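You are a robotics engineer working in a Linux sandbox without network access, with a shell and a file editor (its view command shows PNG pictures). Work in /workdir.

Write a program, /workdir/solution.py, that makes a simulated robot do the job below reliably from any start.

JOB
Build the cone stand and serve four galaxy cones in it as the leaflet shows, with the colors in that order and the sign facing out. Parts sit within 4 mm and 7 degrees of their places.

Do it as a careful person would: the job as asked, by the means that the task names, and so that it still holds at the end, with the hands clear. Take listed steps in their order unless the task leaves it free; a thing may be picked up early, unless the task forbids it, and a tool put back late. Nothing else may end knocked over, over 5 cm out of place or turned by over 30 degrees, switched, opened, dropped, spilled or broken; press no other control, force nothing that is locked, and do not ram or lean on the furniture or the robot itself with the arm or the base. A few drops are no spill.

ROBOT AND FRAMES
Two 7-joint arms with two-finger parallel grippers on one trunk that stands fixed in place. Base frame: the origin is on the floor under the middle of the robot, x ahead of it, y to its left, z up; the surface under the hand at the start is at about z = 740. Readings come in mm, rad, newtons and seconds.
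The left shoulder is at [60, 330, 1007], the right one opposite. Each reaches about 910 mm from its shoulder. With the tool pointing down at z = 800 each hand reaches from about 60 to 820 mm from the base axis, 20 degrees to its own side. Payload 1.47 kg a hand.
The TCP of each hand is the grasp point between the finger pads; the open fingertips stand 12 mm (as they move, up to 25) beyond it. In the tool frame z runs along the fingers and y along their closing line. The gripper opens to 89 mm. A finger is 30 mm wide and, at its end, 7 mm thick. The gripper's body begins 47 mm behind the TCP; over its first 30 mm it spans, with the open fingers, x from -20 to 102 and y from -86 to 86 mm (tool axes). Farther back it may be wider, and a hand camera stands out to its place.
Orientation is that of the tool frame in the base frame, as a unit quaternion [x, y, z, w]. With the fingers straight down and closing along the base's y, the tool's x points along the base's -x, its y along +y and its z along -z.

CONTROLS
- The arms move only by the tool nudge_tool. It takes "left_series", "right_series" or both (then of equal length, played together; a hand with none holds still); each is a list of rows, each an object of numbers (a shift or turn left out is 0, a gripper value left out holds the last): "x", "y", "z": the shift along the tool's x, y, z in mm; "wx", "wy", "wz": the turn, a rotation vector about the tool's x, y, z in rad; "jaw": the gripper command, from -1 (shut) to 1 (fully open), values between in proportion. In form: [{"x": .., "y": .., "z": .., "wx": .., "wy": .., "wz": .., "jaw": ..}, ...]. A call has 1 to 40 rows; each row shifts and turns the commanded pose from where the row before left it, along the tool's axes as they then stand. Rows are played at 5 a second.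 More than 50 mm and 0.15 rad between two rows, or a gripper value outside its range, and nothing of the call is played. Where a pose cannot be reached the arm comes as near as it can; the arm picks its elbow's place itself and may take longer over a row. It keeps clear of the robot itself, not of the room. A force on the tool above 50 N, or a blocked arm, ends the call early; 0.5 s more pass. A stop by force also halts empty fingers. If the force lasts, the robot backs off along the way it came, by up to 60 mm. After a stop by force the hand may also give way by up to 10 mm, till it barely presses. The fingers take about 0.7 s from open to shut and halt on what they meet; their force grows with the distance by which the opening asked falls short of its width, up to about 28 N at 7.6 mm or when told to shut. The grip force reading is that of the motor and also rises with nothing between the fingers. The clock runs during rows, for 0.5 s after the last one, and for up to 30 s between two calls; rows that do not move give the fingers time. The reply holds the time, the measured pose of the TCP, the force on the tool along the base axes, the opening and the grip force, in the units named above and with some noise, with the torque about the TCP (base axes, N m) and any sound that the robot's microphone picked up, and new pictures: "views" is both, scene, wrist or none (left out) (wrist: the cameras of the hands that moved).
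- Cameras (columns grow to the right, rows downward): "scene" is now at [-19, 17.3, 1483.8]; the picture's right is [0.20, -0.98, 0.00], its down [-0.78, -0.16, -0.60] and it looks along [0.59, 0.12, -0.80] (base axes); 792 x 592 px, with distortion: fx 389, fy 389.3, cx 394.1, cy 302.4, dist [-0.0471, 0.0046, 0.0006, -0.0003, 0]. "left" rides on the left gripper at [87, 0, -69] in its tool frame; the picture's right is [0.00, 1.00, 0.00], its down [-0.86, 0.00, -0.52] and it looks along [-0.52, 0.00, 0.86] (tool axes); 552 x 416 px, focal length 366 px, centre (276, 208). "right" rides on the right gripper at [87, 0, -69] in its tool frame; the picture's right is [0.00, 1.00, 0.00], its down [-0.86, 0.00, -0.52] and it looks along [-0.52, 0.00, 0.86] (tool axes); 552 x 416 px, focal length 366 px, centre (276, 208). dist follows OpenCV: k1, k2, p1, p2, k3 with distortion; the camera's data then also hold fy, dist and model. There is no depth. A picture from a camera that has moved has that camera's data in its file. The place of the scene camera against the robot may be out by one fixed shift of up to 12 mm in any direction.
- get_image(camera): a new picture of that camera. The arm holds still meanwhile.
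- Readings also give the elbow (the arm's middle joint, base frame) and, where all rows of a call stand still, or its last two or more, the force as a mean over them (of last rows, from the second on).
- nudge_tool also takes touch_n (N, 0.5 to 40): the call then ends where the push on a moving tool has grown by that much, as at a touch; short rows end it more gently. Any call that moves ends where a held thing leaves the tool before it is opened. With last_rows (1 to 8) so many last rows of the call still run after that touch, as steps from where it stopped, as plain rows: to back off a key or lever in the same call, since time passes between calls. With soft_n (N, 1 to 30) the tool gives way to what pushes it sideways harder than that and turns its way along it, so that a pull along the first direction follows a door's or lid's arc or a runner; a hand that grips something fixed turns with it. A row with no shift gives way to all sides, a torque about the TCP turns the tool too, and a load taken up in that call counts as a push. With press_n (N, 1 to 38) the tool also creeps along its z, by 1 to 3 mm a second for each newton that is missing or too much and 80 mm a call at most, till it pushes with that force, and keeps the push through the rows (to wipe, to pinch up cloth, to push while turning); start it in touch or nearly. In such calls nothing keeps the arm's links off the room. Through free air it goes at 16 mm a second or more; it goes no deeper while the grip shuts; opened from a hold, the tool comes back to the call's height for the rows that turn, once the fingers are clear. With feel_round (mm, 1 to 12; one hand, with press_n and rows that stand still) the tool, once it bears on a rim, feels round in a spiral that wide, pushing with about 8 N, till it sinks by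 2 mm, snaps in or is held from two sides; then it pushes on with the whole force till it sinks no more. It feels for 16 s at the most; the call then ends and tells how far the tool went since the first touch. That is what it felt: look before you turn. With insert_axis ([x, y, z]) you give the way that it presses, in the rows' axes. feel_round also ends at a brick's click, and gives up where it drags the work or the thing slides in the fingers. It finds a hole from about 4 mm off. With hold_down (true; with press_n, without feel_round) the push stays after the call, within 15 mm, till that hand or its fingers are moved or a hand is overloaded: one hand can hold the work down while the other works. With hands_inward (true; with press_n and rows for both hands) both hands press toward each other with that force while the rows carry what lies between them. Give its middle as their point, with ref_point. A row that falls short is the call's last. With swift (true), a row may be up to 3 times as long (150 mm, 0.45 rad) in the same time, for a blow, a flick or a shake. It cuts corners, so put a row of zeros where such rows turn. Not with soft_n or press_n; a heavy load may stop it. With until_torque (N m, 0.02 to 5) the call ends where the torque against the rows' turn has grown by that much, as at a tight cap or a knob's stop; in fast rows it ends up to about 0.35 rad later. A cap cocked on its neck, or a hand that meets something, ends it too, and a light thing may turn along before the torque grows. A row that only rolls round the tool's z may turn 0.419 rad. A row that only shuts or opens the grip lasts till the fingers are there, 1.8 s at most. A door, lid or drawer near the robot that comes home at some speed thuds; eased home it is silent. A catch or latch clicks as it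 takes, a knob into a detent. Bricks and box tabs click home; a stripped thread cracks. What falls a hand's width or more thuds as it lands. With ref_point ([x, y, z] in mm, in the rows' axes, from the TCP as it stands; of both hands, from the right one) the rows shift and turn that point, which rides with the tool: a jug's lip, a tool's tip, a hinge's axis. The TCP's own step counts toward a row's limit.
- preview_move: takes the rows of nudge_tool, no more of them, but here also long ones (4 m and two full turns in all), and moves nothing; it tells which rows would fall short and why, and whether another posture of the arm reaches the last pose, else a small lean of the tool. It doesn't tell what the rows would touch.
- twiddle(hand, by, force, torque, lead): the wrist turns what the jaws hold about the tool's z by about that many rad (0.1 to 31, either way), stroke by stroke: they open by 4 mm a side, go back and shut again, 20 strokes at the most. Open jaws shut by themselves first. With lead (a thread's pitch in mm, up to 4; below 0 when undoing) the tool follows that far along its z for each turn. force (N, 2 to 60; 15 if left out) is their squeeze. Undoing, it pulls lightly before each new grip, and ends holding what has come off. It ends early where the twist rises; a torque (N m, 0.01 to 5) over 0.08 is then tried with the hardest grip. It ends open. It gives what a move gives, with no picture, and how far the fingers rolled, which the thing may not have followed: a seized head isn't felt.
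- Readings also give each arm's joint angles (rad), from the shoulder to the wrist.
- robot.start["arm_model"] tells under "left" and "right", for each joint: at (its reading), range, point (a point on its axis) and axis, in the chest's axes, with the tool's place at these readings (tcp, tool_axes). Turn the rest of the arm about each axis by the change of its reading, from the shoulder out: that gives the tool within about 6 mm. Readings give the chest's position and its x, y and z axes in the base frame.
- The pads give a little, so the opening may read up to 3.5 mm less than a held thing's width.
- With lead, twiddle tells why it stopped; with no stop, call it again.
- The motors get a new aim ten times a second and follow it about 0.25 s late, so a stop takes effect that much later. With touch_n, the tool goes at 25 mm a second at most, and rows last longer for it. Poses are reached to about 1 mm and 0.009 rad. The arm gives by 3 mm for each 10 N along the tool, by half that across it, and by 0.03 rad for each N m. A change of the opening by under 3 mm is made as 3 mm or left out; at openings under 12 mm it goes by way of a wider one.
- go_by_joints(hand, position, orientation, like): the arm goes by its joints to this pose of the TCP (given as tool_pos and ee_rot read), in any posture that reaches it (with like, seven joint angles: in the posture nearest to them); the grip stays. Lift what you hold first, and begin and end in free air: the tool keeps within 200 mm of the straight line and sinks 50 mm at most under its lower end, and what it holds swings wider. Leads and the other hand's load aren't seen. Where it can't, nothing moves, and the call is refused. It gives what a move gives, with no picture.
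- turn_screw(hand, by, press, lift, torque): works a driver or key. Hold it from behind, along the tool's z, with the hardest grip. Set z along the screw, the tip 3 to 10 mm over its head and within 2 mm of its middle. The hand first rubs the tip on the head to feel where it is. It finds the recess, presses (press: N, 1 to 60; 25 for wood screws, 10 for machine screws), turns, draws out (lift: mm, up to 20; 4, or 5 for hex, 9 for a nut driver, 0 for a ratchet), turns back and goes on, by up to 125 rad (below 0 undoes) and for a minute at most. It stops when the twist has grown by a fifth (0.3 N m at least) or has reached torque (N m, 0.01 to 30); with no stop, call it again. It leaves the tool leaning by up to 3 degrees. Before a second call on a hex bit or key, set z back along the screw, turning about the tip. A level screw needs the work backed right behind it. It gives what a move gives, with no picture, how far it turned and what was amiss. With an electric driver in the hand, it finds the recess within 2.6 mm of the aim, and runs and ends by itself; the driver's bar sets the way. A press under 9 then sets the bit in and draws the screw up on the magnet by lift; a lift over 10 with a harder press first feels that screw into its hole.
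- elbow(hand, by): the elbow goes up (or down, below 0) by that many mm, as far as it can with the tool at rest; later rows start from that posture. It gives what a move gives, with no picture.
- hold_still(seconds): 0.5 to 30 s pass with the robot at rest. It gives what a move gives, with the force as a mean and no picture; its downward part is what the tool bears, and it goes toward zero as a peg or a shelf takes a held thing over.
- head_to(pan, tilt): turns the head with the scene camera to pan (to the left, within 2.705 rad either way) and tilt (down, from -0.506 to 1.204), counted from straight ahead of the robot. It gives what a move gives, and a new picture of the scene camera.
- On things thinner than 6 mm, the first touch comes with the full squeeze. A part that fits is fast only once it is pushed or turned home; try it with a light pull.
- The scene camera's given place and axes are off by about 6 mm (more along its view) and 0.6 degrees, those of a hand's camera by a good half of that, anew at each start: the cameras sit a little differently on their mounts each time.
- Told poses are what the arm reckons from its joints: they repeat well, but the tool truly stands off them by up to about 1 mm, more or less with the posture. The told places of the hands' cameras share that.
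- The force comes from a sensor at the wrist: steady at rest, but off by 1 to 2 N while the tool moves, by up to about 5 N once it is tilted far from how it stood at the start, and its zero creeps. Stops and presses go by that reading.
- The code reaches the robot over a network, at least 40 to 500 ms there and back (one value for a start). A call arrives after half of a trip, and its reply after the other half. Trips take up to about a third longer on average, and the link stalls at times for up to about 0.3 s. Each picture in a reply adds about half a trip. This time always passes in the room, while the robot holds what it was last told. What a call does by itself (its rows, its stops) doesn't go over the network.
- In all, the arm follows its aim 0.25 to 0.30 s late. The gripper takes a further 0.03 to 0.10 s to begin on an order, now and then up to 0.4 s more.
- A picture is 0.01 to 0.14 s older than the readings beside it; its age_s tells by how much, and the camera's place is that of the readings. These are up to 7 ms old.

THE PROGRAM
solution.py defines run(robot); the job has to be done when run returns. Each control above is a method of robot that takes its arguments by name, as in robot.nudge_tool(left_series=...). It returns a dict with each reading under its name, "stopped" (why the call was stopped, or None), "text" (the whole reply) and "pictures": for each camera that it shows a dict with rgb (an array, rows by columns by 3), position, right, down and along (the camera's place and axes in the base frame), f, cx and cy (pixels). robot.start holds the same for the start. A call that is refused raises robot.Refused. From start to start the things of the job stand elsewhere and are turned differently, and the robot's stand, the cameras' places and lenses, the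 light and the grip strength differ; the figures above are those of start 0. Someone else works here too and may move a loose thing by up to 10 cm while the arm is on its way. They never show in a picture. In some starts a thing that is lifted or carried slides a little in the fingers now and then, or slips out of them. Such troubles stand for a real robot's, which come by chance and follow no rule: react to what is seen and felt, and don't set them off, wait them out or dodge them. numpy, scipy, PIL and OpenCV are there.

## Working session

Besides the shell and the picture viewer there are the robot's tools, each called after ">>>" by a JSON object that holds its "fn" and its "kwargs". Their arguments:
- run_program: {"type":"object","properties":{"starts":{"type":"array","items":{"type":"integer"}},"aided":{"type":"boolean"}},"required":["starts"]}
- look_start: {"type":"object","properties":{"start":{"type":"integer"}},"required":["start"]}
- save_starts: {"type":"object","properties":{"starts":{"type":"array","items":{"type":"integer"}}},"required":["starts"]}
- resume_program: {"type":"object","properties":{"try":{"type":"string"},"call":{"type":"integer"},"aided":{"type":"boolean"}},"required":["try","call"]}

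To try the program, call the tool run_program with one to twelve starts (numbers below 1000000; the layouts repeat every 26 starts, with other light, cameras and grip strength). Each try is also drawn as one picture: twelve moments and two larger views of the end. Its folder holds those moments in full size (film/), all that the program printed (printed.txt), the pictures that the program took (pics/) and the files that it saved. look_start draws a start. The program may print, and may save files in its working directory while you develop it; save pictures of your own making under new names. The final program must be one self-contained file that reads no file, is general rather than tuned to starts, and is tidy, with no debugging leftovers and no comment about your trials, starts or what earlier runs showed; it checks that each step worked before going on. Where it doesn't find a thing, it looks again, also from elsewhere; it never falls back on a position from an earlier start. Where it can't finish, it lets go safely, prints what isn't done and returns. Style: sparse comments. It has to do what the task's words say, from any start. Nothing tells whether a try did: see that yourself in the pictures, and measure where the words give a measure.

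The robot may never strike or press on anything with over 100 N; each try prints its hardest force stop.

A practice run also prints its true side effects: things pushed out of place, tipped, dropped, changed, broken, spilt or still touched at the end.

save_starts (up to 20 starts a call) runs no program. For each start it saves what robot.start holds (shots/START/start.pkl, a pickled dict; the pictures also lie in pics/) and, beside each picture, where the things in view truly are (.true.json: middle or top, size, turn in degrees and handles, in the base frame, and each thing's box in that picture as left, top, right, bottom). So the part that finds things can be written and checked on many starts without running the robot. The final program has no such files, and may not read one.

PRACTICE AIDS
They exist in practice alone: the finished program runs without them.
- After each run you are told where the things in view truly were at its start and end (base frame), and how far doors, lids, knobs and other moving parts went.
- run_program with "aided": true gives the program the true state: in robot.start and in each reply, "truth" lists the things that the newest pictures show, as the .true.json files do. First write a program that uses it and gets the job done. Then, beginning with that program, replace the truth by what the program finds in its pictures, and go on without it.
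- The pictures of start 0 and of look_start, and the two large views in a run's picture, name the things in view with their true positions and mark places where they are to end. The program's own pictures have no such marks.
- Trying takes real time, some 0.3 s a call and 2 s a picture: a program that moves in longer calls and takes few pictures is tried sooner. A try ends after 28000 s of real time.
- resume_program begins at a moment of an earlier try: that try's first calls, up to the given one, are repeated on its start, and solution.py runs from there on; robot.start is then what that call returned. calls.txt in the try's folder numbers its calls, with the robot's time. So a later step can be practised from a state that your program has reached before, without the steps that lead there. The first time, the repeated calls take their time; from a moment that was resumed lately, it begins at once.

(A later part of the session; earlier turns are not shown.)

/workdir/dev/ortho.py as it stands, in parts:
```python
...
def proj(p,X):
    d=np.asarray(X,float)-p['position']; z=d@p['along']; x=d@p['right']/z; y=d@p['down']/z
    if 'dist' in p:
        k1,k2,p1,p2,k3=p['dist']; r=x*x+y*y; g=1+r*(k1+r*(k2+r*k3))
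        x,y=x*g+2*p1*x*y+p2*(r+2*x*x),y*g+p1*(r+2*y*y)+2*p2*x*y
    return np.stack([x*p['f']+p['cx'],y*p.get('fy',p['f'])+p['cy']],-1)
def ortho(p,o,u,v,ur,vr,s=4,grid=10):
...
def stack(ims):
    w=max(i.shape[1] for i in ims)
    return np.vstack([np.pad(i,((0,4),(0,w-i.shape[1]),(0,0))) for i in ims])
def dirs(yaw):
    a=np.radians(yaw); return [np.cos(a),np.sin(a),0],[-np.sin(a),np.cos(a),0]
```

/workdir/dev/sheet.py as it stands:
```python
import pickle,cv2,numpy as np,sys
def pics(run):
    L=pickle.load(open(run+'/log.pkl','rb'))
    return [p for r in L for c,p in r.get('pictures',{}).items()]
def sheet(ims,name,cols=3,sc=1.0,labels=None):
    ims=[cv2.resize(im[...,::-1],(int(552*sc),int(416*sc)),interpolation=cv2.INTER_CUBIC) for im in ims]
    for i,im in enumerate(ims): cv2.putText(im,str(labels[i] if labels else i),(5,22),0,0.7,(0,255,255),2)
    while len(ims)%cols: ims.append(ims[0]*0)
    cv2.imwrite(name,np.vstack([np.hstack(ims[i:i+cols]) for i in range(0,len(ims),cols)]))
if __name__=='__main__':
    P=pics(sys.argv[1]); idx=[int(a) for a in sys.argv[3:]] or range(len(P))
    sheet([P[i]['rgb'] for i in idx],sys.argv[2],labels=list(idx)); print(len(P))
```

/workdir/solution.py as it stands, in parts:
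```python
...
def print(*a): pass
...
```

>>> {"fn": "run_program", "kwargs": {"starts": [15,16,17,18,19,20,21,22,23,24,25], "aided": true}}

```text
start 15: the program ran to its end; ended at 51 s after 39 calls; force stops 0; side effects: none; picture: runs/009_start15/film.png
truly, at the start (base frame, mm): cone stand base middle [615.0, 127.0, 749.0], turned -95.0 degrees; galaxy sign middle [808.0, -228.0, 772.0], turned -84.0 degrees; stand pillar middle [701.0, -354.0, 751.0], turned 4.0 degrees; stand pillar middle [418.0, -40.0, 782.0], turned 83.0 degrees; holed rail middle [651.0, 371.0, 764.0], turned 0.0 degrees; waffle cone middle [454.0, 476.0, 754.0], turned -161.0 degrees; blue ice cream ball middle [534.0, -221.0, 771.0], turned 76.0 degrees; wafer roll middle [632.0, -279.0, 783.0], turned -84.0 degrees; waffle cone middle [411.0, 141.0, 754.0], turned -159.0 degrees; pink ice cream ball middle [360.0, -21.0, 762.0], turned -86.0 degrees; wafer roll middle [668.0, -276.0, 783.0], turned -84.0 degrees; waffle cone middle [380.0, 318.0, 754.0], turned -118.0 degrees; black ice cream ball middle [742.0, -179.0, 771.0], turned 56.0 degrees; wafer roll middle [703.0, -272.0, 783.0], turned -84.0 degrees; waffle cone middle [549.0, 540.0, 754.0], turned 91.0 degrees; purple ice cream ball middle [923.0, -190.0, 762.0], turned -162.0 degrees
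truly, at the end (base frame, mm): cone stand base middle [615.0, 127.0, 749.0], turned -95.0 degrees; galaxy sign middle [808.0, -228.0, 772.0], turned -84.0 degrees; stand pillar middle [701.0, -354.0, 751.0], turned 4.0 degrees; stand pillar middle [418.0, -40.0, 782.0], turned 83.0 degrees; holed rail middle [651.0, 371.0, 764.0], turned 0.0 degrees; waffle cone middle [454.0, 476.0, 754.0], turned -161.0 degrees; blue ice cream ball middle [534.0, -221.0, 771.0], turned 76.0 degrees; wafer roll middle [632.0, -279.0, 783.0], turned -84.0 degrees; waffle cone middle [411.0, 141.0, 754.0], turned -159.0 degrees; pink ice cream ball middle [360.0, -21.0, 762.0], turned -86.0 degrees; wafer roll middle [668.0, -276.0, 783.0], turned -84.0 degrees; waffle cone middle [380.0, 318.0, 754.0], turned -118.0 degrees; black ice cream ball middle [742.0, -179.0, 771.0], turned 56.0 degrees; wafer roll middle [703.0, -272.0, 783.0], turned -84.0 degrees; waffle cone middle [549.0, 540.0, 754.0], turned 91.0 degrees; purple ice cream ball middle [923.0, -190.0, 762.0], turned -162.0 degrees

start 16: the program ran to its end; ended at 57 s after 43 calls; force stops 0; side effects: none; picture: runs/009_start16/film.png
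truly, at the start (base frame, mm): cone stand base middle [433.0, 201.0, 749.0], turned 77.0 degrees; galaxy sign middle [797.0, -115.0, 772.0], turned -90.0 degrees; stand pillar middle [735.0, 148.0, 782.0], turned -76.0 degrees; stand pillar middle [445.0, -15.0, 782.0], turned -56.0 degrees; holed rail middle [651.0, 471.0, 764.0], turned 0.0 degrees; waffle cone middle [662.0, 381.0, 754.0], turned 34.0 degrees; blue ice cream ball middle [719.0, -58.0, 771.0], turned 103.0 degrees; wafer roll middle [616.0, -148.0, 783.0], turned -90.0 degrees; waffle cone middle [354.0, 437.0, 754.0], turned 95.0 degrees; pink ice cream ball middle [362.0, -122.0, 762.0], turned 125.0 degrees; wafer roll middle [652.0, -148.0, 783.0], turned -90.0 degrees; waffle cone middle [358.0, 575.0, 754.0], turned 39.0 degrees; black ice cream ball middle [892.0, -83.0, 762.0], turned -132.0 degrees; wafer roll middle [688.0, -148.0, 783.0], turned -90.0 degrees; waffle cone middle [687.0, 650.0, 754.0], turned -116.0 degrees; purple ice cream ball middle [616.0, 216.0, 762.0], turned -76.0 degrees
truly, at the end (base frame, mm): cone stand base middle [433.0, 201.0, 749.0], turned 77.0 degrees; stand pillar middle [735.0, 148.0, 782.0], turned -76.0 degrees; stand pillar middle [445.0, -15.0, 782.0], turned -56.0 degrees; holed rail middle [651.0, 471.0, 764.0], turned 0.0 degrees; waffle cone middle [662.0, 381.0, 754.0], turned 34.0 degrees; blue ice cream ball middle [719.0, -58.0, 771.0], turned 103.0 degrees; wafer roll middle [616.0, -148.0, 783.0], turned -90.0 degrees; waffle cone middle [354.0, 437.0, 754.0], turned 95.0 degrees; pink ice cream ball middle [362.0, -122.0, 762.0], turned 125.0 degrees; wafer roll middle [652.0, -148.0, 783.0], turned -90.0 degrees; waffle cone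 middle [358.0, 575.0, 754.0], turned 39.0 degrees; wafer roll middle [688.0, -148.0, 783.0], turned -90.0 degrees; waffle cone middle [687.0, 650.0, 754.0], turned -116.0 degrees; purple ice cream ball middle [616.0, 216.0, 762.0], turned -76.0 degrees; topping board middle [651.0, -100.0, 755.0], turned -90.0 degrees; cone leaflet middle [865.0, 205.0, 873.0], turned -90.0 degrees

start 17: the program ran to its end; ended at 49 s after 39 calls; force stops 0; side effects: none; picture: runs/009_start17/film.png
truly, at the start (base frame, mm): cone stand base middle [591.0, 206.0, 749.0], turned -86.0 degrees; galaxy sign middle [835.0, -116.0, 772.0], turned -87.0 degrees; stand pillar middle [464.0, 154.0, 782.0], turned -39.0 degrees; stand pillar middle [488.0, -23.0, 751.0], turned -108.0 degrees; holed rail middle [651.0, 471.0, 764.0], turned 0.0 degrees; waffle cone middle [605.0, 634.0, 754.0], turned 91.0 degrees; blue ice cream ball middle [613.0, -22.0, 767.0], turned 107.0 degrees; wafer roll middle [656.0, -158.0, 783.0], turned -87.0 degrees; waffle cone middle [345.0, 349.0, 754.0], turned 17.0 degrees; pink ice cream ball middle [427.0, -208.0, 762.0], turned -59.0 degrees; wafer roll middle [692.0, -156.0, 783.0], turned -87.0 degrees; waffle cone middle [875.0, 642.0, 754.0], turned 36.0 degrees; black ice cream ball middle [461.0, -69.0, 762.0], turned 147.0 degrees; wafer roll middle [728.0, -155.0, 783.0], turned -87.0 degrees; waffle cone middle [889.0, 482.0, 754.0], turned -57.0 degrees; purple ice cream ball middle [461.0, 64.0, 762.0], turned -149.0 degrees
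truly, at the end (base frame, mm): cone stand base middle [591.0, 206.0, 749.0], turned -86.0 degrees; galaxy sign middle [835.0, -116.0, 772.0], turned -87.0 degrees; stand pillar middle [464.0, 154.0, 782.0], turned -39.0 degrees; stand pillar middle [488.0, -23.0, 751.0], turned -108.0 degrees; holed rail middle [651.0, 471.0, 764.0], turned 0.0 degrees; waffle cone middle [605.0, 634.0, 754.0], turned 91.0 degrees; blue ice cream ball middle [613.0, -22.0, 767.0], turned 107.0 degrees; wafer roll middle [656.0, -158.0, 783.0], turned -87.0 degrees; waffle cone middle [345.0, 349.0, 754.0], turned 17.0 degrees; pink ice cream ball middle [427.0, -208.0, 762.0], turned -59.0 degrees; wafer roll middle [692.0, -156.0, 783.0], turned -87.0 degrees; waffle cone middle [875.0, 642.0, 754.0], turned 36.0 degrees; black ice cream ball middle [461.0, -69.0, 762.0], turned 147.0 degrees; wafer roll middle [728.0, -155.0, 783.0], turned -87.0 degrees; waffle cone middle [889.0, 482.0, 754.0], turned -57.0 degrees; purple ice cream ball middle [461.0, 64.0, 762.0], turned -149.0 degrees

start 18: the program ran to its end; ended at 67 s after 43 calls; force stops 0; side effects: none; picture: runs/009_start18/film.png
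truly, at the start (base frame, mm): cone stand base middle [472.0, 106.0, 749.0], turned -14.0 degrees; galaxy sign middle [847.0, -215.0, 772.0], turned -90.0 degrees; stand pillar middle [515.0, -39.0, 782.0], turned -133.0 degrees; stand pillar middle [746.0, -171.0, 791.0], turned 104.0 degrees; holed rail middle [701.0, 371.0, 764.0], turned 0.0 degrees; waffle cone middle [466.0, 433.0, 754.0], turned -179.0 degrees; blue ice cream ball middle [544.0, -296.0, 766.0], turned -8.0 degrees; wafer roll middle [666.0, -248.0, 783.0], turned -90.0 degrees; waffle cone middle [917.0, 455.0, 754.0], turned 4.0 degrees; pink ice cream ball middle [689.0, -64.0, 762.0], turned -54.0 degrees; wafer roll middle [702.0, -248.0, 783.0], turned -90.0 degrees; waffle cone middle [840.0, 541.0, 754.0], turned -79.0 degrees; black ice cream ball middle [746.0, -311.0, 762.0], turned -94.0 degrees; wafer roll middle [738.0, -248.0, 783.0], turned -90.0 degrees; waffle cone middle [812.0, 470.0, 803.0], turned -90.0 degrees; purple ice cream ball middle [359.0, -97.0, 762.0], turned 4.0 degrees
truly, at the end (base frame, mm): cone stand base middle [472.0, 106.0, 749.0], turned -14.0 degrees; galaxy sign middle [847.0, -215.0, 772.0], turned -90.0 degrees; stand pillar middle [515.0, -39.0, 782.0], turned -133.0 degrees; stand pillar middle [746.0, -171.0, 791.0], turned 104.0 degrees; holed rail middle [701.0, 371.0, 764.0], turned 0.0 degrees; waffle cone middle [466.0, 433.0, 754.0], turned -179.0 degrees; blue ice cream ball middle [544.0, -296.0, 766.0], turned -8.0 degrees; wafer roll middle [666.0, -248.0, 783.0], turned -90.0 degrees; waffle cone middle [917.0, 455.0, 754.0], turned 4.0 degrees; pink ice cream ball middle [689.0, -64.0, 762.0], turned -54.0 degrees; wafer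 roll middle [702.0, -248.0, 783.0], turned -90.0 degrees; waffle cone middle [840.0, 541.0, 754.0], turned -79.0 degrees; black ice cream ball middle [746.0, -311.0, 762.0], turned -94.0 degrees; wafer roll middle [738.0, -248.0, 783.0], turned -90.0 degrees; waffle cone middle [812.0, 470.0, 803.0], turned -90.0 degrees; purple ice cream ball middle [359.0, -97.0, 762.0], turned 4.0 degrees

start 19: the program ran to its end; ended at 50 s after 39 calls; force stops 0; side effects: none; picture: runs/009_start19/film.png
truly, at the start (base frame, mm): cone stand base middle [497.0, 248.0, 749.0], turned 173.0 degrees; galaxy sign middle [766.0, -228.0, 772.0], turned -99.0 degrees; stand pillar middle [498.0, 13.0, 782.0], turned 25.0 degrees; stand pillar middle [513.0, 69.0, 782.0], turned 21.0 degrees; holed rail middle [701.0, 421.0, 764.0], turned 0.0 degrees; waffle cone middle [622.0, 568.0, 763.0], turned 135.0 degrees; blue ice cream ball middle [624.0, 85.0, 762.0], turned 110.0 degrees; wafer roll middle [582.0, -234.0, 783.0], turned -99.0 degrees; waffle cone middle [764.0, 236.0, 754.0], turned -124.0 degrees; pink ice cream ball middle [684.0, -28.0, 762.0], turned -179.0 degrees; wafer roll middle [618.0, -239.0, 783.0], turned -99.0 degrees; waffle cone middle [429.0, 525.0, 754.0], turned 23.0 degrees; black ice cream ball middle [718.0, 122.0, 762.0], turned -1.0 degrees; wafer roll middle [653.0, -244.0, 783.0], turned -99.0 degrees; waffle cone middle [759.0, 574.0, 754.0], turned 97.0 degrees; purple ice cream ball middle [460.0, -259.0, 767.0], turned 139.0 degrees
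truly, at the end (base frame, mm): cone stand base middle [497.0, 248.0, 749.0], turned 173.0 degrees; stand pillar middle [498.0, 13.0, 782.0], turned 25.0 degrees; stand pillar middle [513.0, 69.0, 782.0], turned 21.0 degrees; holed rail middle [701.0, 421.0, 764.0], turned 0.0 degrees; waffle cone middle [622.0, 568.0, 763.0], turned 135.0 degrees; blue ice cream ball middle [624.0, 85.0, 762.0], turned 110.0 degrees; wafer roll middle [582.0, -234.0, 783.0], turned -99.0 degrees; waffle cone middle [764.0, 236.0, 754.0], turned -124.0 degrees; pink ice cream ball middle [684.0, -28.0, 762.0], turned -179.0 degrees; wafer roll middle [618.0, -239.0, 783.0], turned -99.0 degrees; waffle cone middle [429.0, 525.0, 754.0], turned 23.0 degrees; black ice cream ball middle [718.0, 122.0, 762.0], turned -1.0 degrees; waffle cone middle [759.0, 574.0, 754.0], turned 97.0 degrees; purple ice cream ball middle [460.0, -259.0, 767.0], turned 139.0 degrees; cone board middle [701.0, 470.0, 774.0], turned -90.0 degrees

start 20: the program ran to its end; ended at 57 s after 43 calls; force stops 0; side effects: none; picture: runs/009_start20/film.png
truly, at the start (base frame, mm): cone stand base middle [475.0, 172.0, 749.0], turned -153.0 degrees; galaxy sign middle [797.0, -215.0, 772.0], turned -90.0 degrees; stand pillar middle [386.0, -276.0, 782.0], turned -56.0 degrees; stand pillar middle [557.0, -5.0, 782.0], turned -132.0 degrees; holed rail middle [651.0, 371.0, 764.0], turned 0.0 degrees; waffle cone middle [707.0, 559.0, 754.0], turned 77.0 degrees; blue ice cream ball middle [526.0, -109.0, 767.0], turned -172.0 degrees; wafer roll middle [616.0, -248.0, 783.0], turned -90.0 degrees; waffle cone middle [401.0, 373.0, 754.0], turned -171.0 degrees; pink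 ice cream ball middle [620.0, -32.0, 762.0], turned -10.0 degrees; wafer roll middle [652.0, -248.0, 783.0], turned -90.0 degrees; waffle cone middle [479.0, 552.0, 754.0], turned 86.0 degrees; black ice cream ball middle [876.0, -237.0, 762.0], turned -90.0 degrees; wafer roll middle [688.0, -248.0, 783.0], turned -90.0 degrees; waffle cone middle [873.0, 442.0, 754.0], turned -175.0 degrees; purple ice cream ball middle [435.0, -54.0, 762.0], turned 133.0 degrees
truly, at the end (base frame, mm): cone stand base middle [475.0, 172.0, 749.0], turned -153.0 degrees; stand pillar middle [386.0, -276.0, 782.0], turned -56.0 degrees; stand pillar middle [557.0, -5.0, 782.0], turned -132.0 degrees; holed rail middle [651.0, 371.0, 764.0], turned 0.0 degrees; waffle cone middle [707.0, 559.0, 754.0], turned 77.0 degrees; blue ice cream ball middle [526.0, -109.0, 767.0], turned -172.0 degrees; wafer roll middle [616.0, -248.0, 783.0], turned -90.0 degrees; waffle cone middle [401.0, 373.0, 754.0], turned -171.0 degrees; pink ice cream ball middle [620.0, -32.0, 762.0], turned -10.0 degrees; wafer roll middle [652.0, -248.0, 783.0], turned -90.0 degrees; waffle cone middle [479.0, 552.0, 754.0], turned 86.0 degrees; wafer roll middle [688.0, -248.0, 783.0], turned -90.0 degrees; waffle cone middle [873.0, 442.0, 754.0], turned -175.0 degrees; purple ice cream ball middle [435.0, -54.0, 762.0], turned 133.0 degrees; cone leaflet middle [865.0, 105.0, 873.0], turned -90.0 degrees; cone board middle [651.0, 420.0, 774.0], turned -90.0 degrees

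start 21: the program ran to its end; ended at 48 s after 39 calls; force stops 0; side effects: none; picture: runs/009_start21/film.png
truly, at the start (base frame, mm): cone stand base middle [650.0, 138.0, 749.0], turned -91.0 degrees; galaxy sign middle [797.0, -215.0, 772.0], turned -90.0 degrees; stand pillar middle [512.0, -164.0, 791.0], turned 18.0 degrees; stand pillar middle [763.0, -271.0, 788.0], turned 61.0 degrees; holed rail middle [591.0, 383.0, 764.0], turned -1.0 degrees; waffle cone middle [408.0, 223.0, 754.0], turned 74.0 degrees; blue ice cream ball middle [634.0, -110.0, 767.0], turned -11.0 degrees; wafer roll middle [616.0, -248.0, 783.0], turned -90.0 degrees; waffle cone middle [653.0, 552.0, 759.0], turned 163.0 degrees; pink ice cream ball middle [409.0, 98.0, 762.0], turned -61.0 degrees; wafer roll middle [652.0, -248.0, 783.0], turned -90.0 degrees; waffle cone middle [549.0, 557.0, 754.0], turned 104.0 degrees; black ice cream ball middle [921.0, -190.0, 762.0], turned -139.0 degrees; wafer roll middle [688.0, -248.0, 783.0], turned -90.0 degrees; waffle cone middle [802.0, 556.0, 754.0], turned 44.0 degrees; purple ice cream ball middle [488.0, -9.0, 762.0], turned 174.0 degrees
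truly, at the end (base frame, mm): cone stand base middle [650.0, 138.0, 749.0], turned -91.0 degrees; galaxy sign middle [797.0, -215.0, 772.0], turned -90.0 degrees; stand pillar middle [512.0, -164.0, 791.0], turned 18.0 degrees; stand pillar middle [763.0, -271.0, 788.0], turned 61.0 degrees; holed rail middle [591.0, 383.0, 764.0], turned -1.0 degrees; waffle cone middle [408.0, 223.0, 754.0], turned 74.0 degrees; blue ice cream ball middle [634.0, -110.0, 767.0], turned -11.0 degrees; wafer roll middle [616.0, -248.0, 783.0], turned -90.0 degrees; waffle cone middle [653.0, 552.0, 759.0], turned 163.0 degrees; pink ice cream ball middle [409.0, 98.0, 762.0], turned -61.0 degrees; wafer roll middle [652.0, -248.0, 783.0], turned -90.0 degrees; waffle cone middle [549.0, 557.0, 754.0], turned 104.0 degrees; black ice cream ball middle [921.0, -190.0, 762.0], turned -139.0 degrees; wafer roll middle [688.0, -248.0, 783.0], turned -90.0 degrees; waffle cone middle [802.0, 556.0, 754.0], turned 44.0 degrees; purple ice cream ball middle [488.0, -9.0, 762.0], turned 174.0 degrees

start 22: the program ran to its end; ended at 48 s after 37 calls; force stops 0; side effects: none; picture: runs/009_start22/film.png
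truly, at the start (base frame, mm): cone stand base middle [678.0, 136.0, 749.0], turned -84.0 degrees; galaxy sign middle [771.0, -210.0, 772.0], turned -90.0 degrees; stand pillar middle [524.0, -28.0, 782.0], turned 26.0 degrees; stand pillar middle [573.0, 47.0, 782.0], turned 104.0 degrees; holed rail middle [701.0, 421.0, 764.0], turned 0.0 degrees; waffle cone middle [372.0, 369.0, 754.0], turned -5.0 degrees; blue ice cream ball middle [901.0, -260.0, 762.0], turned -104.0 degrees; wafer roll middle [591.0, -243.0, 783.0], turned -90.0 degrees; waffle cone middle [778.0, 582.0, 761.0], turned 127.0 degrees; pink ice cream ball middle [552.0, 244.0, 762.0], turned -175.0 degrees; wafer roll middle [627.0, -243.0, 783.0], turned -90.0 degrees; waffle cone middle [673.0, 595.0, 754.0], turned 88.0 degrees; black ice cream ball middle [670.0, -172.0, 771.0], turned 3.0 degrees; wafer roll middle [663.0, -243.0, 783.0], turned -90.0 degrees; waffle cone middle [881.0, 523.0, 754.0], turned -179.0 degrees; purple ice cream ball middle [530.0, 153.0, 762.0], turned 19.0 degrees
truly, at the end (base frame, mm): cone stand base middle [678.0, 136.0, 749.0], turned -84.0 degrees; galaxy sign middle [771.0, -210.0, 772.0], turned -90.0 degrees; stand pillar middle [524.0, -28.0, 782.0], turned 26.0 degrees; stand pillar middle [573.0, 47.0, 782.0], turned 104.0 degrees; holed rail middle [701.0, 421.0, 764.0], turned 0.0 degrees; waffle cone middle [372.0, 369.0, 754.0], turned -5.0 degrees; blue ice cream ball middle [901.0, -260.0, 762.0], turned -104.0 degrees; wafer roll middle [591.0, -243.0, 783.0], turned -90.0 degrees; waffle cone middle [778.0, 582.0, 761.0], turned 127.0 degrees; pink ice cream ball middle [552.0, 244.0, 762.0], turned -175.0 degrees; wafer roll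 middle [627.0, -243.0, 783.0], turned -90.0 degrees; waffle cone middle [673.0, 595.0, 754.0], turned 88.0 degrees; black ice cream ball middle [670.0, -172.0, 771.0], turned 3.0 degrees; wafer roll middle [663.0, -243.0, 783.0], turned -90.0 degrees; waffle cone middle [881.0, 523.0, 754.0], turned -179.0 degrees; purple ice cream ball middle [530.0, 153.0, 762.0], turned 19.0 degrees

start 23: the program ran to its end; ended at 51 s after 39 calls; force stops 0; side effects: none; picture: runs/009_start23/film.png
truly, at the start (base frame, mm): cone stand base middle [633.0, 163.0, 749.0], turned -101.0 degrees; galaxy sign middle [819.0, -183.0, 772.0], turned -89.0 degrees; stand pillar middle [389.0, -129.0, 782.0], turned -107.0 degrees; stand pillar middle [458.0, -183.0, 751.0], turned 92.0 degrees; holed rail middle [651.0, 421.0, 764.0], turned 0.0 degrees; waffle cone middle [363.0, 372.0, 754.0], turned 106.0 degrees; blue ice cream ball middle [460.0, -82.0, 762.0], turned 60.0 degrees; wafer roll middle [639.0, -219.0, 783.0], turned -89.0 degrees; waffle cone middle [412.0, 226.0, 754.0], turned -5.0 degrees; pink ice cream ball middle [492.0, 101.0, 762.0], turned -106.0 degrees; wafer roll middle [675.0, -219.0, 783.0], turned -89.0 degrees; waffle cone middle [806.0, 594.0, 757.0], turned 140.0 degrees; black ice cream ball middle [757.0, -129.0, 771.0], turned 51.0 degrees; wafer roll middle [711.0, -218.0, 783.0], turned -89.0 degrees; waffle cone middle [661.0, 591.0, 761.0], turned -167.0 degrees; purple ice cream ball middle [609.0, -165.0, 771.0], turned 108.0 degrees
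truly, at the end (base frame, mm): cone stand base middle [633.0, 163.0, 749.0], turned -101.0 degrees; galaxy sign middle [819.0, -183.0, 772.0], turned -89.0 degrees; stand pillar middle [389.0, -129.0, 782.0], turned -107.0 degrees; stand pillar middle [458.0, -183.0, 751.0], turned 92.0 degrees; holed rail middle [651.0, 421.0, 764.0], turned 0.0 degrees; waffle cone middle [363.0, 372.0, 754.0], turned 106.0 degrees; blue ice cream ball middle [460.0, -82.0, 762.0], turned 60.0 degrees; wafer roll middle [639.0, -219.0, 783.0], turned -89.0 degrees; waffle cone middle [412.0, 226.0, 754.0], turned -5.0 degrees; pink ice cream ball middle [492.0, 101.0, 762.0], turned -106.0 degrees; wafer roll middle [675.0, -219.0, 783.0], turned -89.0 degrees; waffle cone middle [806.0, 594.0, 757.0], turned 140.0 degrees; black ice cream ball middle [757.0, -129.0, 771.0], turned 51.0 degrees; wafer roll middle [711.0, -218.0, 783.0], turned -89.0 degrees; waffle cone middle [661.0, 591.0, 761.0], turned -167.0 degrees; purple ice cream ball middle [609.0, -165.0, 771.0], turned 108.0 degrees

start 24: the program ran to its end; ended at 65 s after 39 calls; force stops 0; side effects: none; picture: runs/009_start24/film.png
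truly, at the start (base frame, mm): cone stand base middle [647.0, 120.0, 749.0], turned -91.0 degrees; galaxy sign middle [797.0, -165.0, 772.0], turned -90.0 degrees; stand pillar middle [404.0, -255.0, 782.0], turned -22.0 degrees; stand pillar middle [528.0, 54.0, 782.0], turned -178.0 degrees; holed rail middle [682.0, 436.0, 764.0], turned 1.0 degrees; waffle cone middle [437.0, 486.0, 754.0], turned -28.0 degrees; blue ice cream ball middle [586.0, -262.0, 762.0], turned 131.0 degrees; wafer roll middle [616.0, -198.0, 783.0], turned -90.0 degrees; waffle cone middle [419.0, 267.0, 754.0], turned -148.0 degrees; pink ice cream ball middle [419.0, -173.0, 762.0], turned -60.0 degrees; wafer roll middle [652.0, -198.0, 783.0], turned -90.0 degrees; waffle cone middle [706.0, 344.0, 754.0], turned -107.0 degrees; black ice cream ball middle [736.0, -110.0, 771.0], turned 50.0 degrees; wafer roll middle [688.0, -198.0, 783.0], turned -90.0 degrees; waffle cone middle [687.0, 596.0, 761.0], turned 152.0 degrees; purple ice cream ball middle [424.0, 45.0, 762.0], turned 11.0 degrees
truly, at the end (base frame, mm): cone stand base middle [647.0, 120.0, 749.0], turned -91.0 degrees; galaxy sign middle [797.0, -165.0, 772.0], turned -90.0 degrees; stand pillar middle [404.0, -255.0, 782.0], turned -22.0 degrees; stand pillar middle [528.0, 54.0, 782.0], turned -178.0 degrees; holed rail middle [682.0, 436.0, 764.0], turned 1.0 degrees; waffle cone middle [437.0, 486.0, 754.0], turned -28.0 degrees; blue ice cream ball middle [586.0, -262.0, 762.0], turned 131.0 degrees; wafer roll middle [616.0, -198.0, 783.0], turned -90.0 degrees; waffle cone middle [419.0, 267.0, 754.0], turned -148.0 degrees; pink ice cream ball middle [419.0, -173.0, 762.0], turned -60.0 degrees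; wafer roll middle [652.0, -198.0, 783.0], turned -90.0 degrees; waffle cone middle [706.0, 344.0, 754.0], turned -107.0 degrees; black ice cream ball middle [736.0, -110.0, 771.0], turned 50.0 degrees; wafer roll middle [688.0, -198.0, 783.0], turned -90.0 degrees; waffle cone middle [687.0, 596.0, 761.0], turned 152.0 degrees; purple ice cream ball middle [424.0, 45.0, 762.0], turned 11.0 degrees

start 25: the program ran to its end; ended at 56 s after 37 calls; force stops 0; side effects: none; picture: runs/009_start25/film.png
truly, at the start (base frame, mm): cone stand base middle [621.0, 285.0, 749.0], turned 173.0 degrees; galaxy sign middle [847.0, -65.0, 772.0], turned -90.0 degrees; stand pillar middle [456.0, 132.0, 782.0], turned -48.0 degrees; stand pillar middle [705.0, 170.0, 782.0], turned 168.0 degrees; holed rail middle [630.0, 456.0, 764.0], turned -4.0 degrees; waffle cone middle [499.0, 656.0, 754.0], turned 88.0 degrees; blue ice cream ball middle [584.0, 151.0, 762.0], turned 169.0 degrees; wafer roll middle [666.0, -98.0, 783.0], turned -90.0 degrees; waffle cone middle [429.0, 573.0, 761.0], turned -94.0 degrees; pink ice cream ball middle [518.0, 62.0, 762.0], turned -101.0 degrees; wafer roll middle [702.0, -98.0, 783.0], turned -90.0 degrees; waffle cone middle [808.0, 607.0, 754.0], turned -152.0 degrees; black ice cream ball middle [742.0, 103.0, 762.0], turned 128.0 degrees; wafer roll middle [738.0, -98.0, 783.0], turned -90.0 degrees; waffle cone middle [717.0, 626.0, 754.0], turned -132.0 degrees; purple ice cream ball middle [737.0, -161.0, 762.0], turned -174.0 degrees
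truly, at the end (base frame, mm): cone stand base middle [621.0, 285.0, 749.0], turned 173.0 degrees; galaxy sign middle [847.0, -65.0, 772.0], turned -90.0 degrees; stand pillar middle [456.0, 132.0, 782.0], turned -48.0 degrees; stand pillar middle [705.0, 170.0, 782.0], turned 168.0 degrees; holed rail middle [630.0, 456.0, 764.0], turned -4.0 degrees; waffle cone middle [499.0, 656.0, 754.0], turned 88.0 degrees; blue ice cream ball middle [584.0, 151.0, 762.0], turned 169.0 degrees; wafer roll middle [666.0, -98.0, 783.0], turned -90.0 degrees; waffle cone middle [429.0, 573.0, 761.0], turned -94.0 degrees; pink ice cream ball middle [518.0, 62.0, 762.0], turned -101.0 degrees; wafer roll middle [702.0, -98.0, 783.0], turned -90.0 degrees; waffle cone middle [808.0, 607.0, 754.0], turned -152.0 degrees; black ice cream ball middle [742.0, 103.0, 762.0], turned 128.0 degrees; wafer roll middle [738.0, -98.0, 783.0], turned -90.0 degrees; waffle cone middle [717.0, 626.0, 754.0], turned -132.0 degrees; purple ice cream ball middle [737.0, -161.0, 762.0], turned -174.0 degrees
```

```bash
cd /workdir; cat > dev/data.py <<'E'
import pickle,glob,numpy as np
def load(s):
    f=[g for k in ('007','008','009') for g in glob.glob(f'/workdir/runs/{k}_start{s}/log.pkl')][0]
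    L=pickle.load(open(f,'rb')); T={}; P=[]
    for r in L:
        for t in r.get('truth',[]): T[(t['name'],tuple(round(c/6) for c in t['centre']))]=t
        for c,p in r.get('pictures',{}).items(): P.append((c,p))
    return P,list(T.values()),L
def start(s): return pickle.load(open(f'/workdir/shots/{s}/start.pkl','rb'))
E
python3 - <<'E'
import sys; sys.path.insert(0,'dev')
from data import *
seen=set()
for s in range(26):
    P,T,L=load(s)
    print(s,[(t['name'].split()[0][:4]+t['name'].split()[-1][:2],[int(c) for c in t['centre'][:2]],int(t['yaw'])) for t in T if not any(k in t['name'] for k in ('ball','waffle','wafer','pillar','rail','sign','base'))])
    for t in T:
        if t['name'] not in seen and not any(k in t['name'] for k in ('ball','waffle','wafer','pillar','rail','sign','base')): seen.add(t['name']); print(t)
E
```

```text
0 []
1 []
2 []
3 []
4 []
5 []
6 []
7 []
8 []
9 []
10 []
11 []
12 []
13 []
14 []
15 []
16 []
17 []
18 []
19 []
20 []
21 []
22 []
23 []
24 []
25 []
```

```bash
cd /workdir; grep -l -E "board|leaflet" shots/*/pics/*.true.json runs/*/pics/*.json 2>/dev/null | head -3
python3 - <<'E'
import sys; sys.path.insert(0,'dev')
from data import *
from ortho import *
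P,T,L=load(4); P=[p for c,p in P]
ims=[np.hstack([ortho(P[4],[651,420,746],*dirs(0),(-190,190),(-110,110),2),ortho(P[3],[651,420,808],*dirs(0),(-190,190),(-110,110),2)]),
np.hstack([ortho(P[9],[651,-200,746],*dirs(0),(-190,190),(-110,110),2),ortho(P[8],[651,-200,746],*dirs(0),(-190,190),(-110,110),2)]),
np.hstack([ortho(P[3],[865,405,740],*dirs(0),(-190,190),(-170,200),2),ortho(P[9],[865,-105,740],*dirs(0),(-190,190),(-170,200),2)])]
cv2.imwrite('view/a.png',stack(ims))
E
```

```text
(no output)
```

View /workdir/view/a.png

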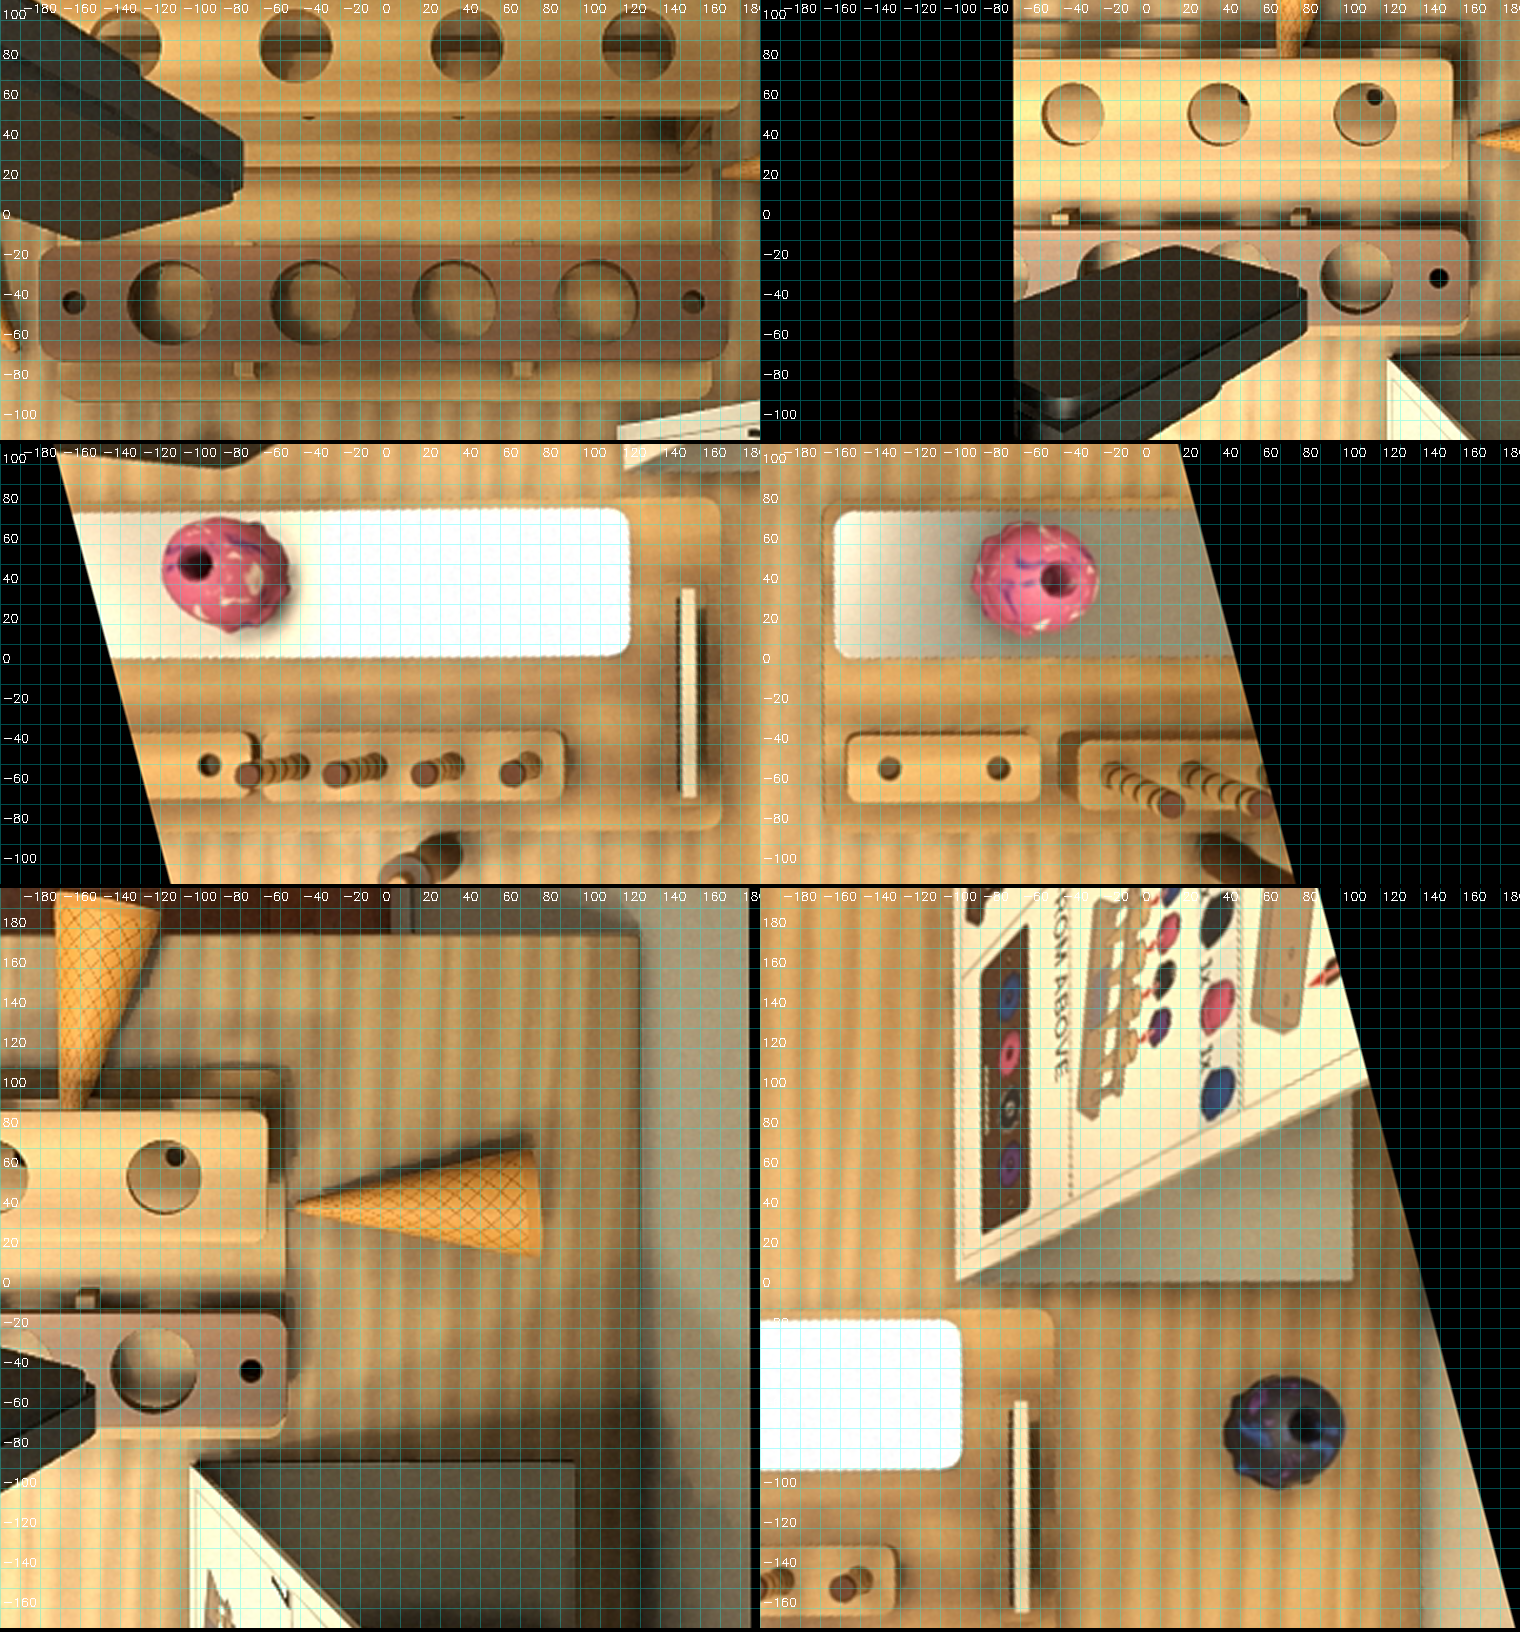

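```bash
cd /workdir
python3 - <<'E'
import sys; sys.path.insert(0,'dev')
from data import *
from ortho import *
gx,gy=np.meshgrid(np.arange(320,900,6),np.arange(-450,540,6)); G=np.c_[gx.ravel(),gy.ravel(),np.full(gx.size,740)]
out=[]
for s in range(0,26,2):
    P,T,L=load(s); line=''
    for i,(c,p) in enumerate(P):
        uv=proj(p,G); ok=(uv[:,0]>0)&(uv[:,0]<551)&(uv[:,1]>0)&(uv[:,1]<260) if c!='scene' else (uv[:,0]>0)&(uv[:,0]<791)&(uv[:,1]>0)&(uv[:,1]<591)
        px=p['rgb'][uv[ok,1].astype(int),uv[ok,0].astype(int)].astype(float)
        l=np.log(px+4); F=np.c_[l[:,0]-l[:,1],l[:,1]-l[:,2],l[:,1]]
        m=np.median(F,0)
        for k in range(5):
            w=np.exp(-0.5*(((F-m)/[.05,.1,.3])**2).sum(1)); m=w@F/w.sum()
        if i in(0,1,3,4,5,8,9,11): line+=f' {c[0]}{m[0]:.2f},{m[1]:.2f},{np.exp(m[2]):.0f}'
        if (s,i) in ((0,4),(4,3),(4,9),(18,4),(18,9),(14,8),(22,2),(20,10),(6,5)):
            l=np.log(cv2.GaussianBlur(p['rgb'].astype(np.float32),(0,0),1.0)+4)
            a=l[...,0]-l[...,1]-m[0]; b=l[...,1]-l[...,2]-m[1]
            out.append(np.clip(np.dstack([128+a*400,128+b*250,128+b*250]),0,255).astype(np.uint8))
    print(s,line)
from sheet import sheet
sheet(out,'view/a.png')
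E
```

```text
0  s0.28,0.49,127 l0.21,0.41,153 l0.21,0.39,130 l0.22,0.42,135 l0.21,0.42,143 r0.23,0.42,143 r0.23,0.42,124 r0.23,0.42,137
2  s0.21,0.47,164 l0.20,0.43,171 l0.19,0.44,156 l0.20,0.45,165 l0.19,0.44,164 r0.20,0.44,161 r0.20,0.44,161 r0.21,0.44,150
4  s0.25,0.61,140 l0.23,0.42,150 l0.23,0.41,151 l0.23,0.42,162 l0.22,0.41,160 r0.26,0.47,158 r0.27,0.48,162 r0.27,0.48,150
6  s0.26,0.49,145 l0.24,0.43,160 l0.25,0.43,128 l0.24,0.44,146 l0.24,0.42,157 r0.23,0.45,179 r0.24,0.47,151 r0.25,0.46,137
8  s0.25,0.48,129 l0.26,0.44,148 l0.26,0.42,131 l0.26,0.44,150 l0.24,0.42,158 r0.25,0.44,156 r0.26,0.45,127 r0.27,0.45,124
10  s0.26,0.50,128 l0.24,0.48,122 l0.25,0.47,109 l0.25,0.48,127 l0.24,0.46,149 r0.23,0.46,170 r0.24,0.46,164 r0.24,0.45,144
12  s0.24,0.49,133 l0.24,0.44,132 l0.25,0.43,106 l0.24,0.45,128 l0.22,0.41,140 r0.19,0.42,154 r0.20,0.42,135 r0.21,0.43,116
14  s0.25,0.46,173 l0.18,0.39,144 l0.18,0.39,117 l0.20,0.41,121 l0.18,0.36,135 r0.22,0.43,174 r0.22,0.44,155 r0.23,0.45,134
16  s0.22,0.49,140 l0.24,0.46,139 l0.23,0.43,140 l0.23,0.46,142 l0.22,0.43,169 r0.22,0.47,170 r0.23,0.47,161 r0.23,0.47,155
18  s0.23,0.49,113 l0.20,0.44,135 l0.21,0.43,107 l0.20,0.45,127 l0.19,0.44,125 r0.22,0.44,152 r0.24,0.47,119 r0.23,0.46,117
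20  s0.26,0.52,115 l0.13,0.40,148 l0.13,0.39,113 l0.12,0.40,154 l0.11,0.37,160 r0.24,0.48,152 r0.25,0.48,143 r0.26,0.48,119
22  s0.28,0.49,122 l0.24,0.42,144 l0.25,0.42,136 l0.27,0.44,112 l0.25,0.43,122 r0.22,0.43,130 r0.23,0.42,122
24  s0.29,0.51,129 l0.22,0.41,149 l0.24,0.41,126 l0.26,0.40,105 l0.24,0.38,126 r0.26,0.46,143 r0.27,0.46,133 r0.27,0.45,126
```

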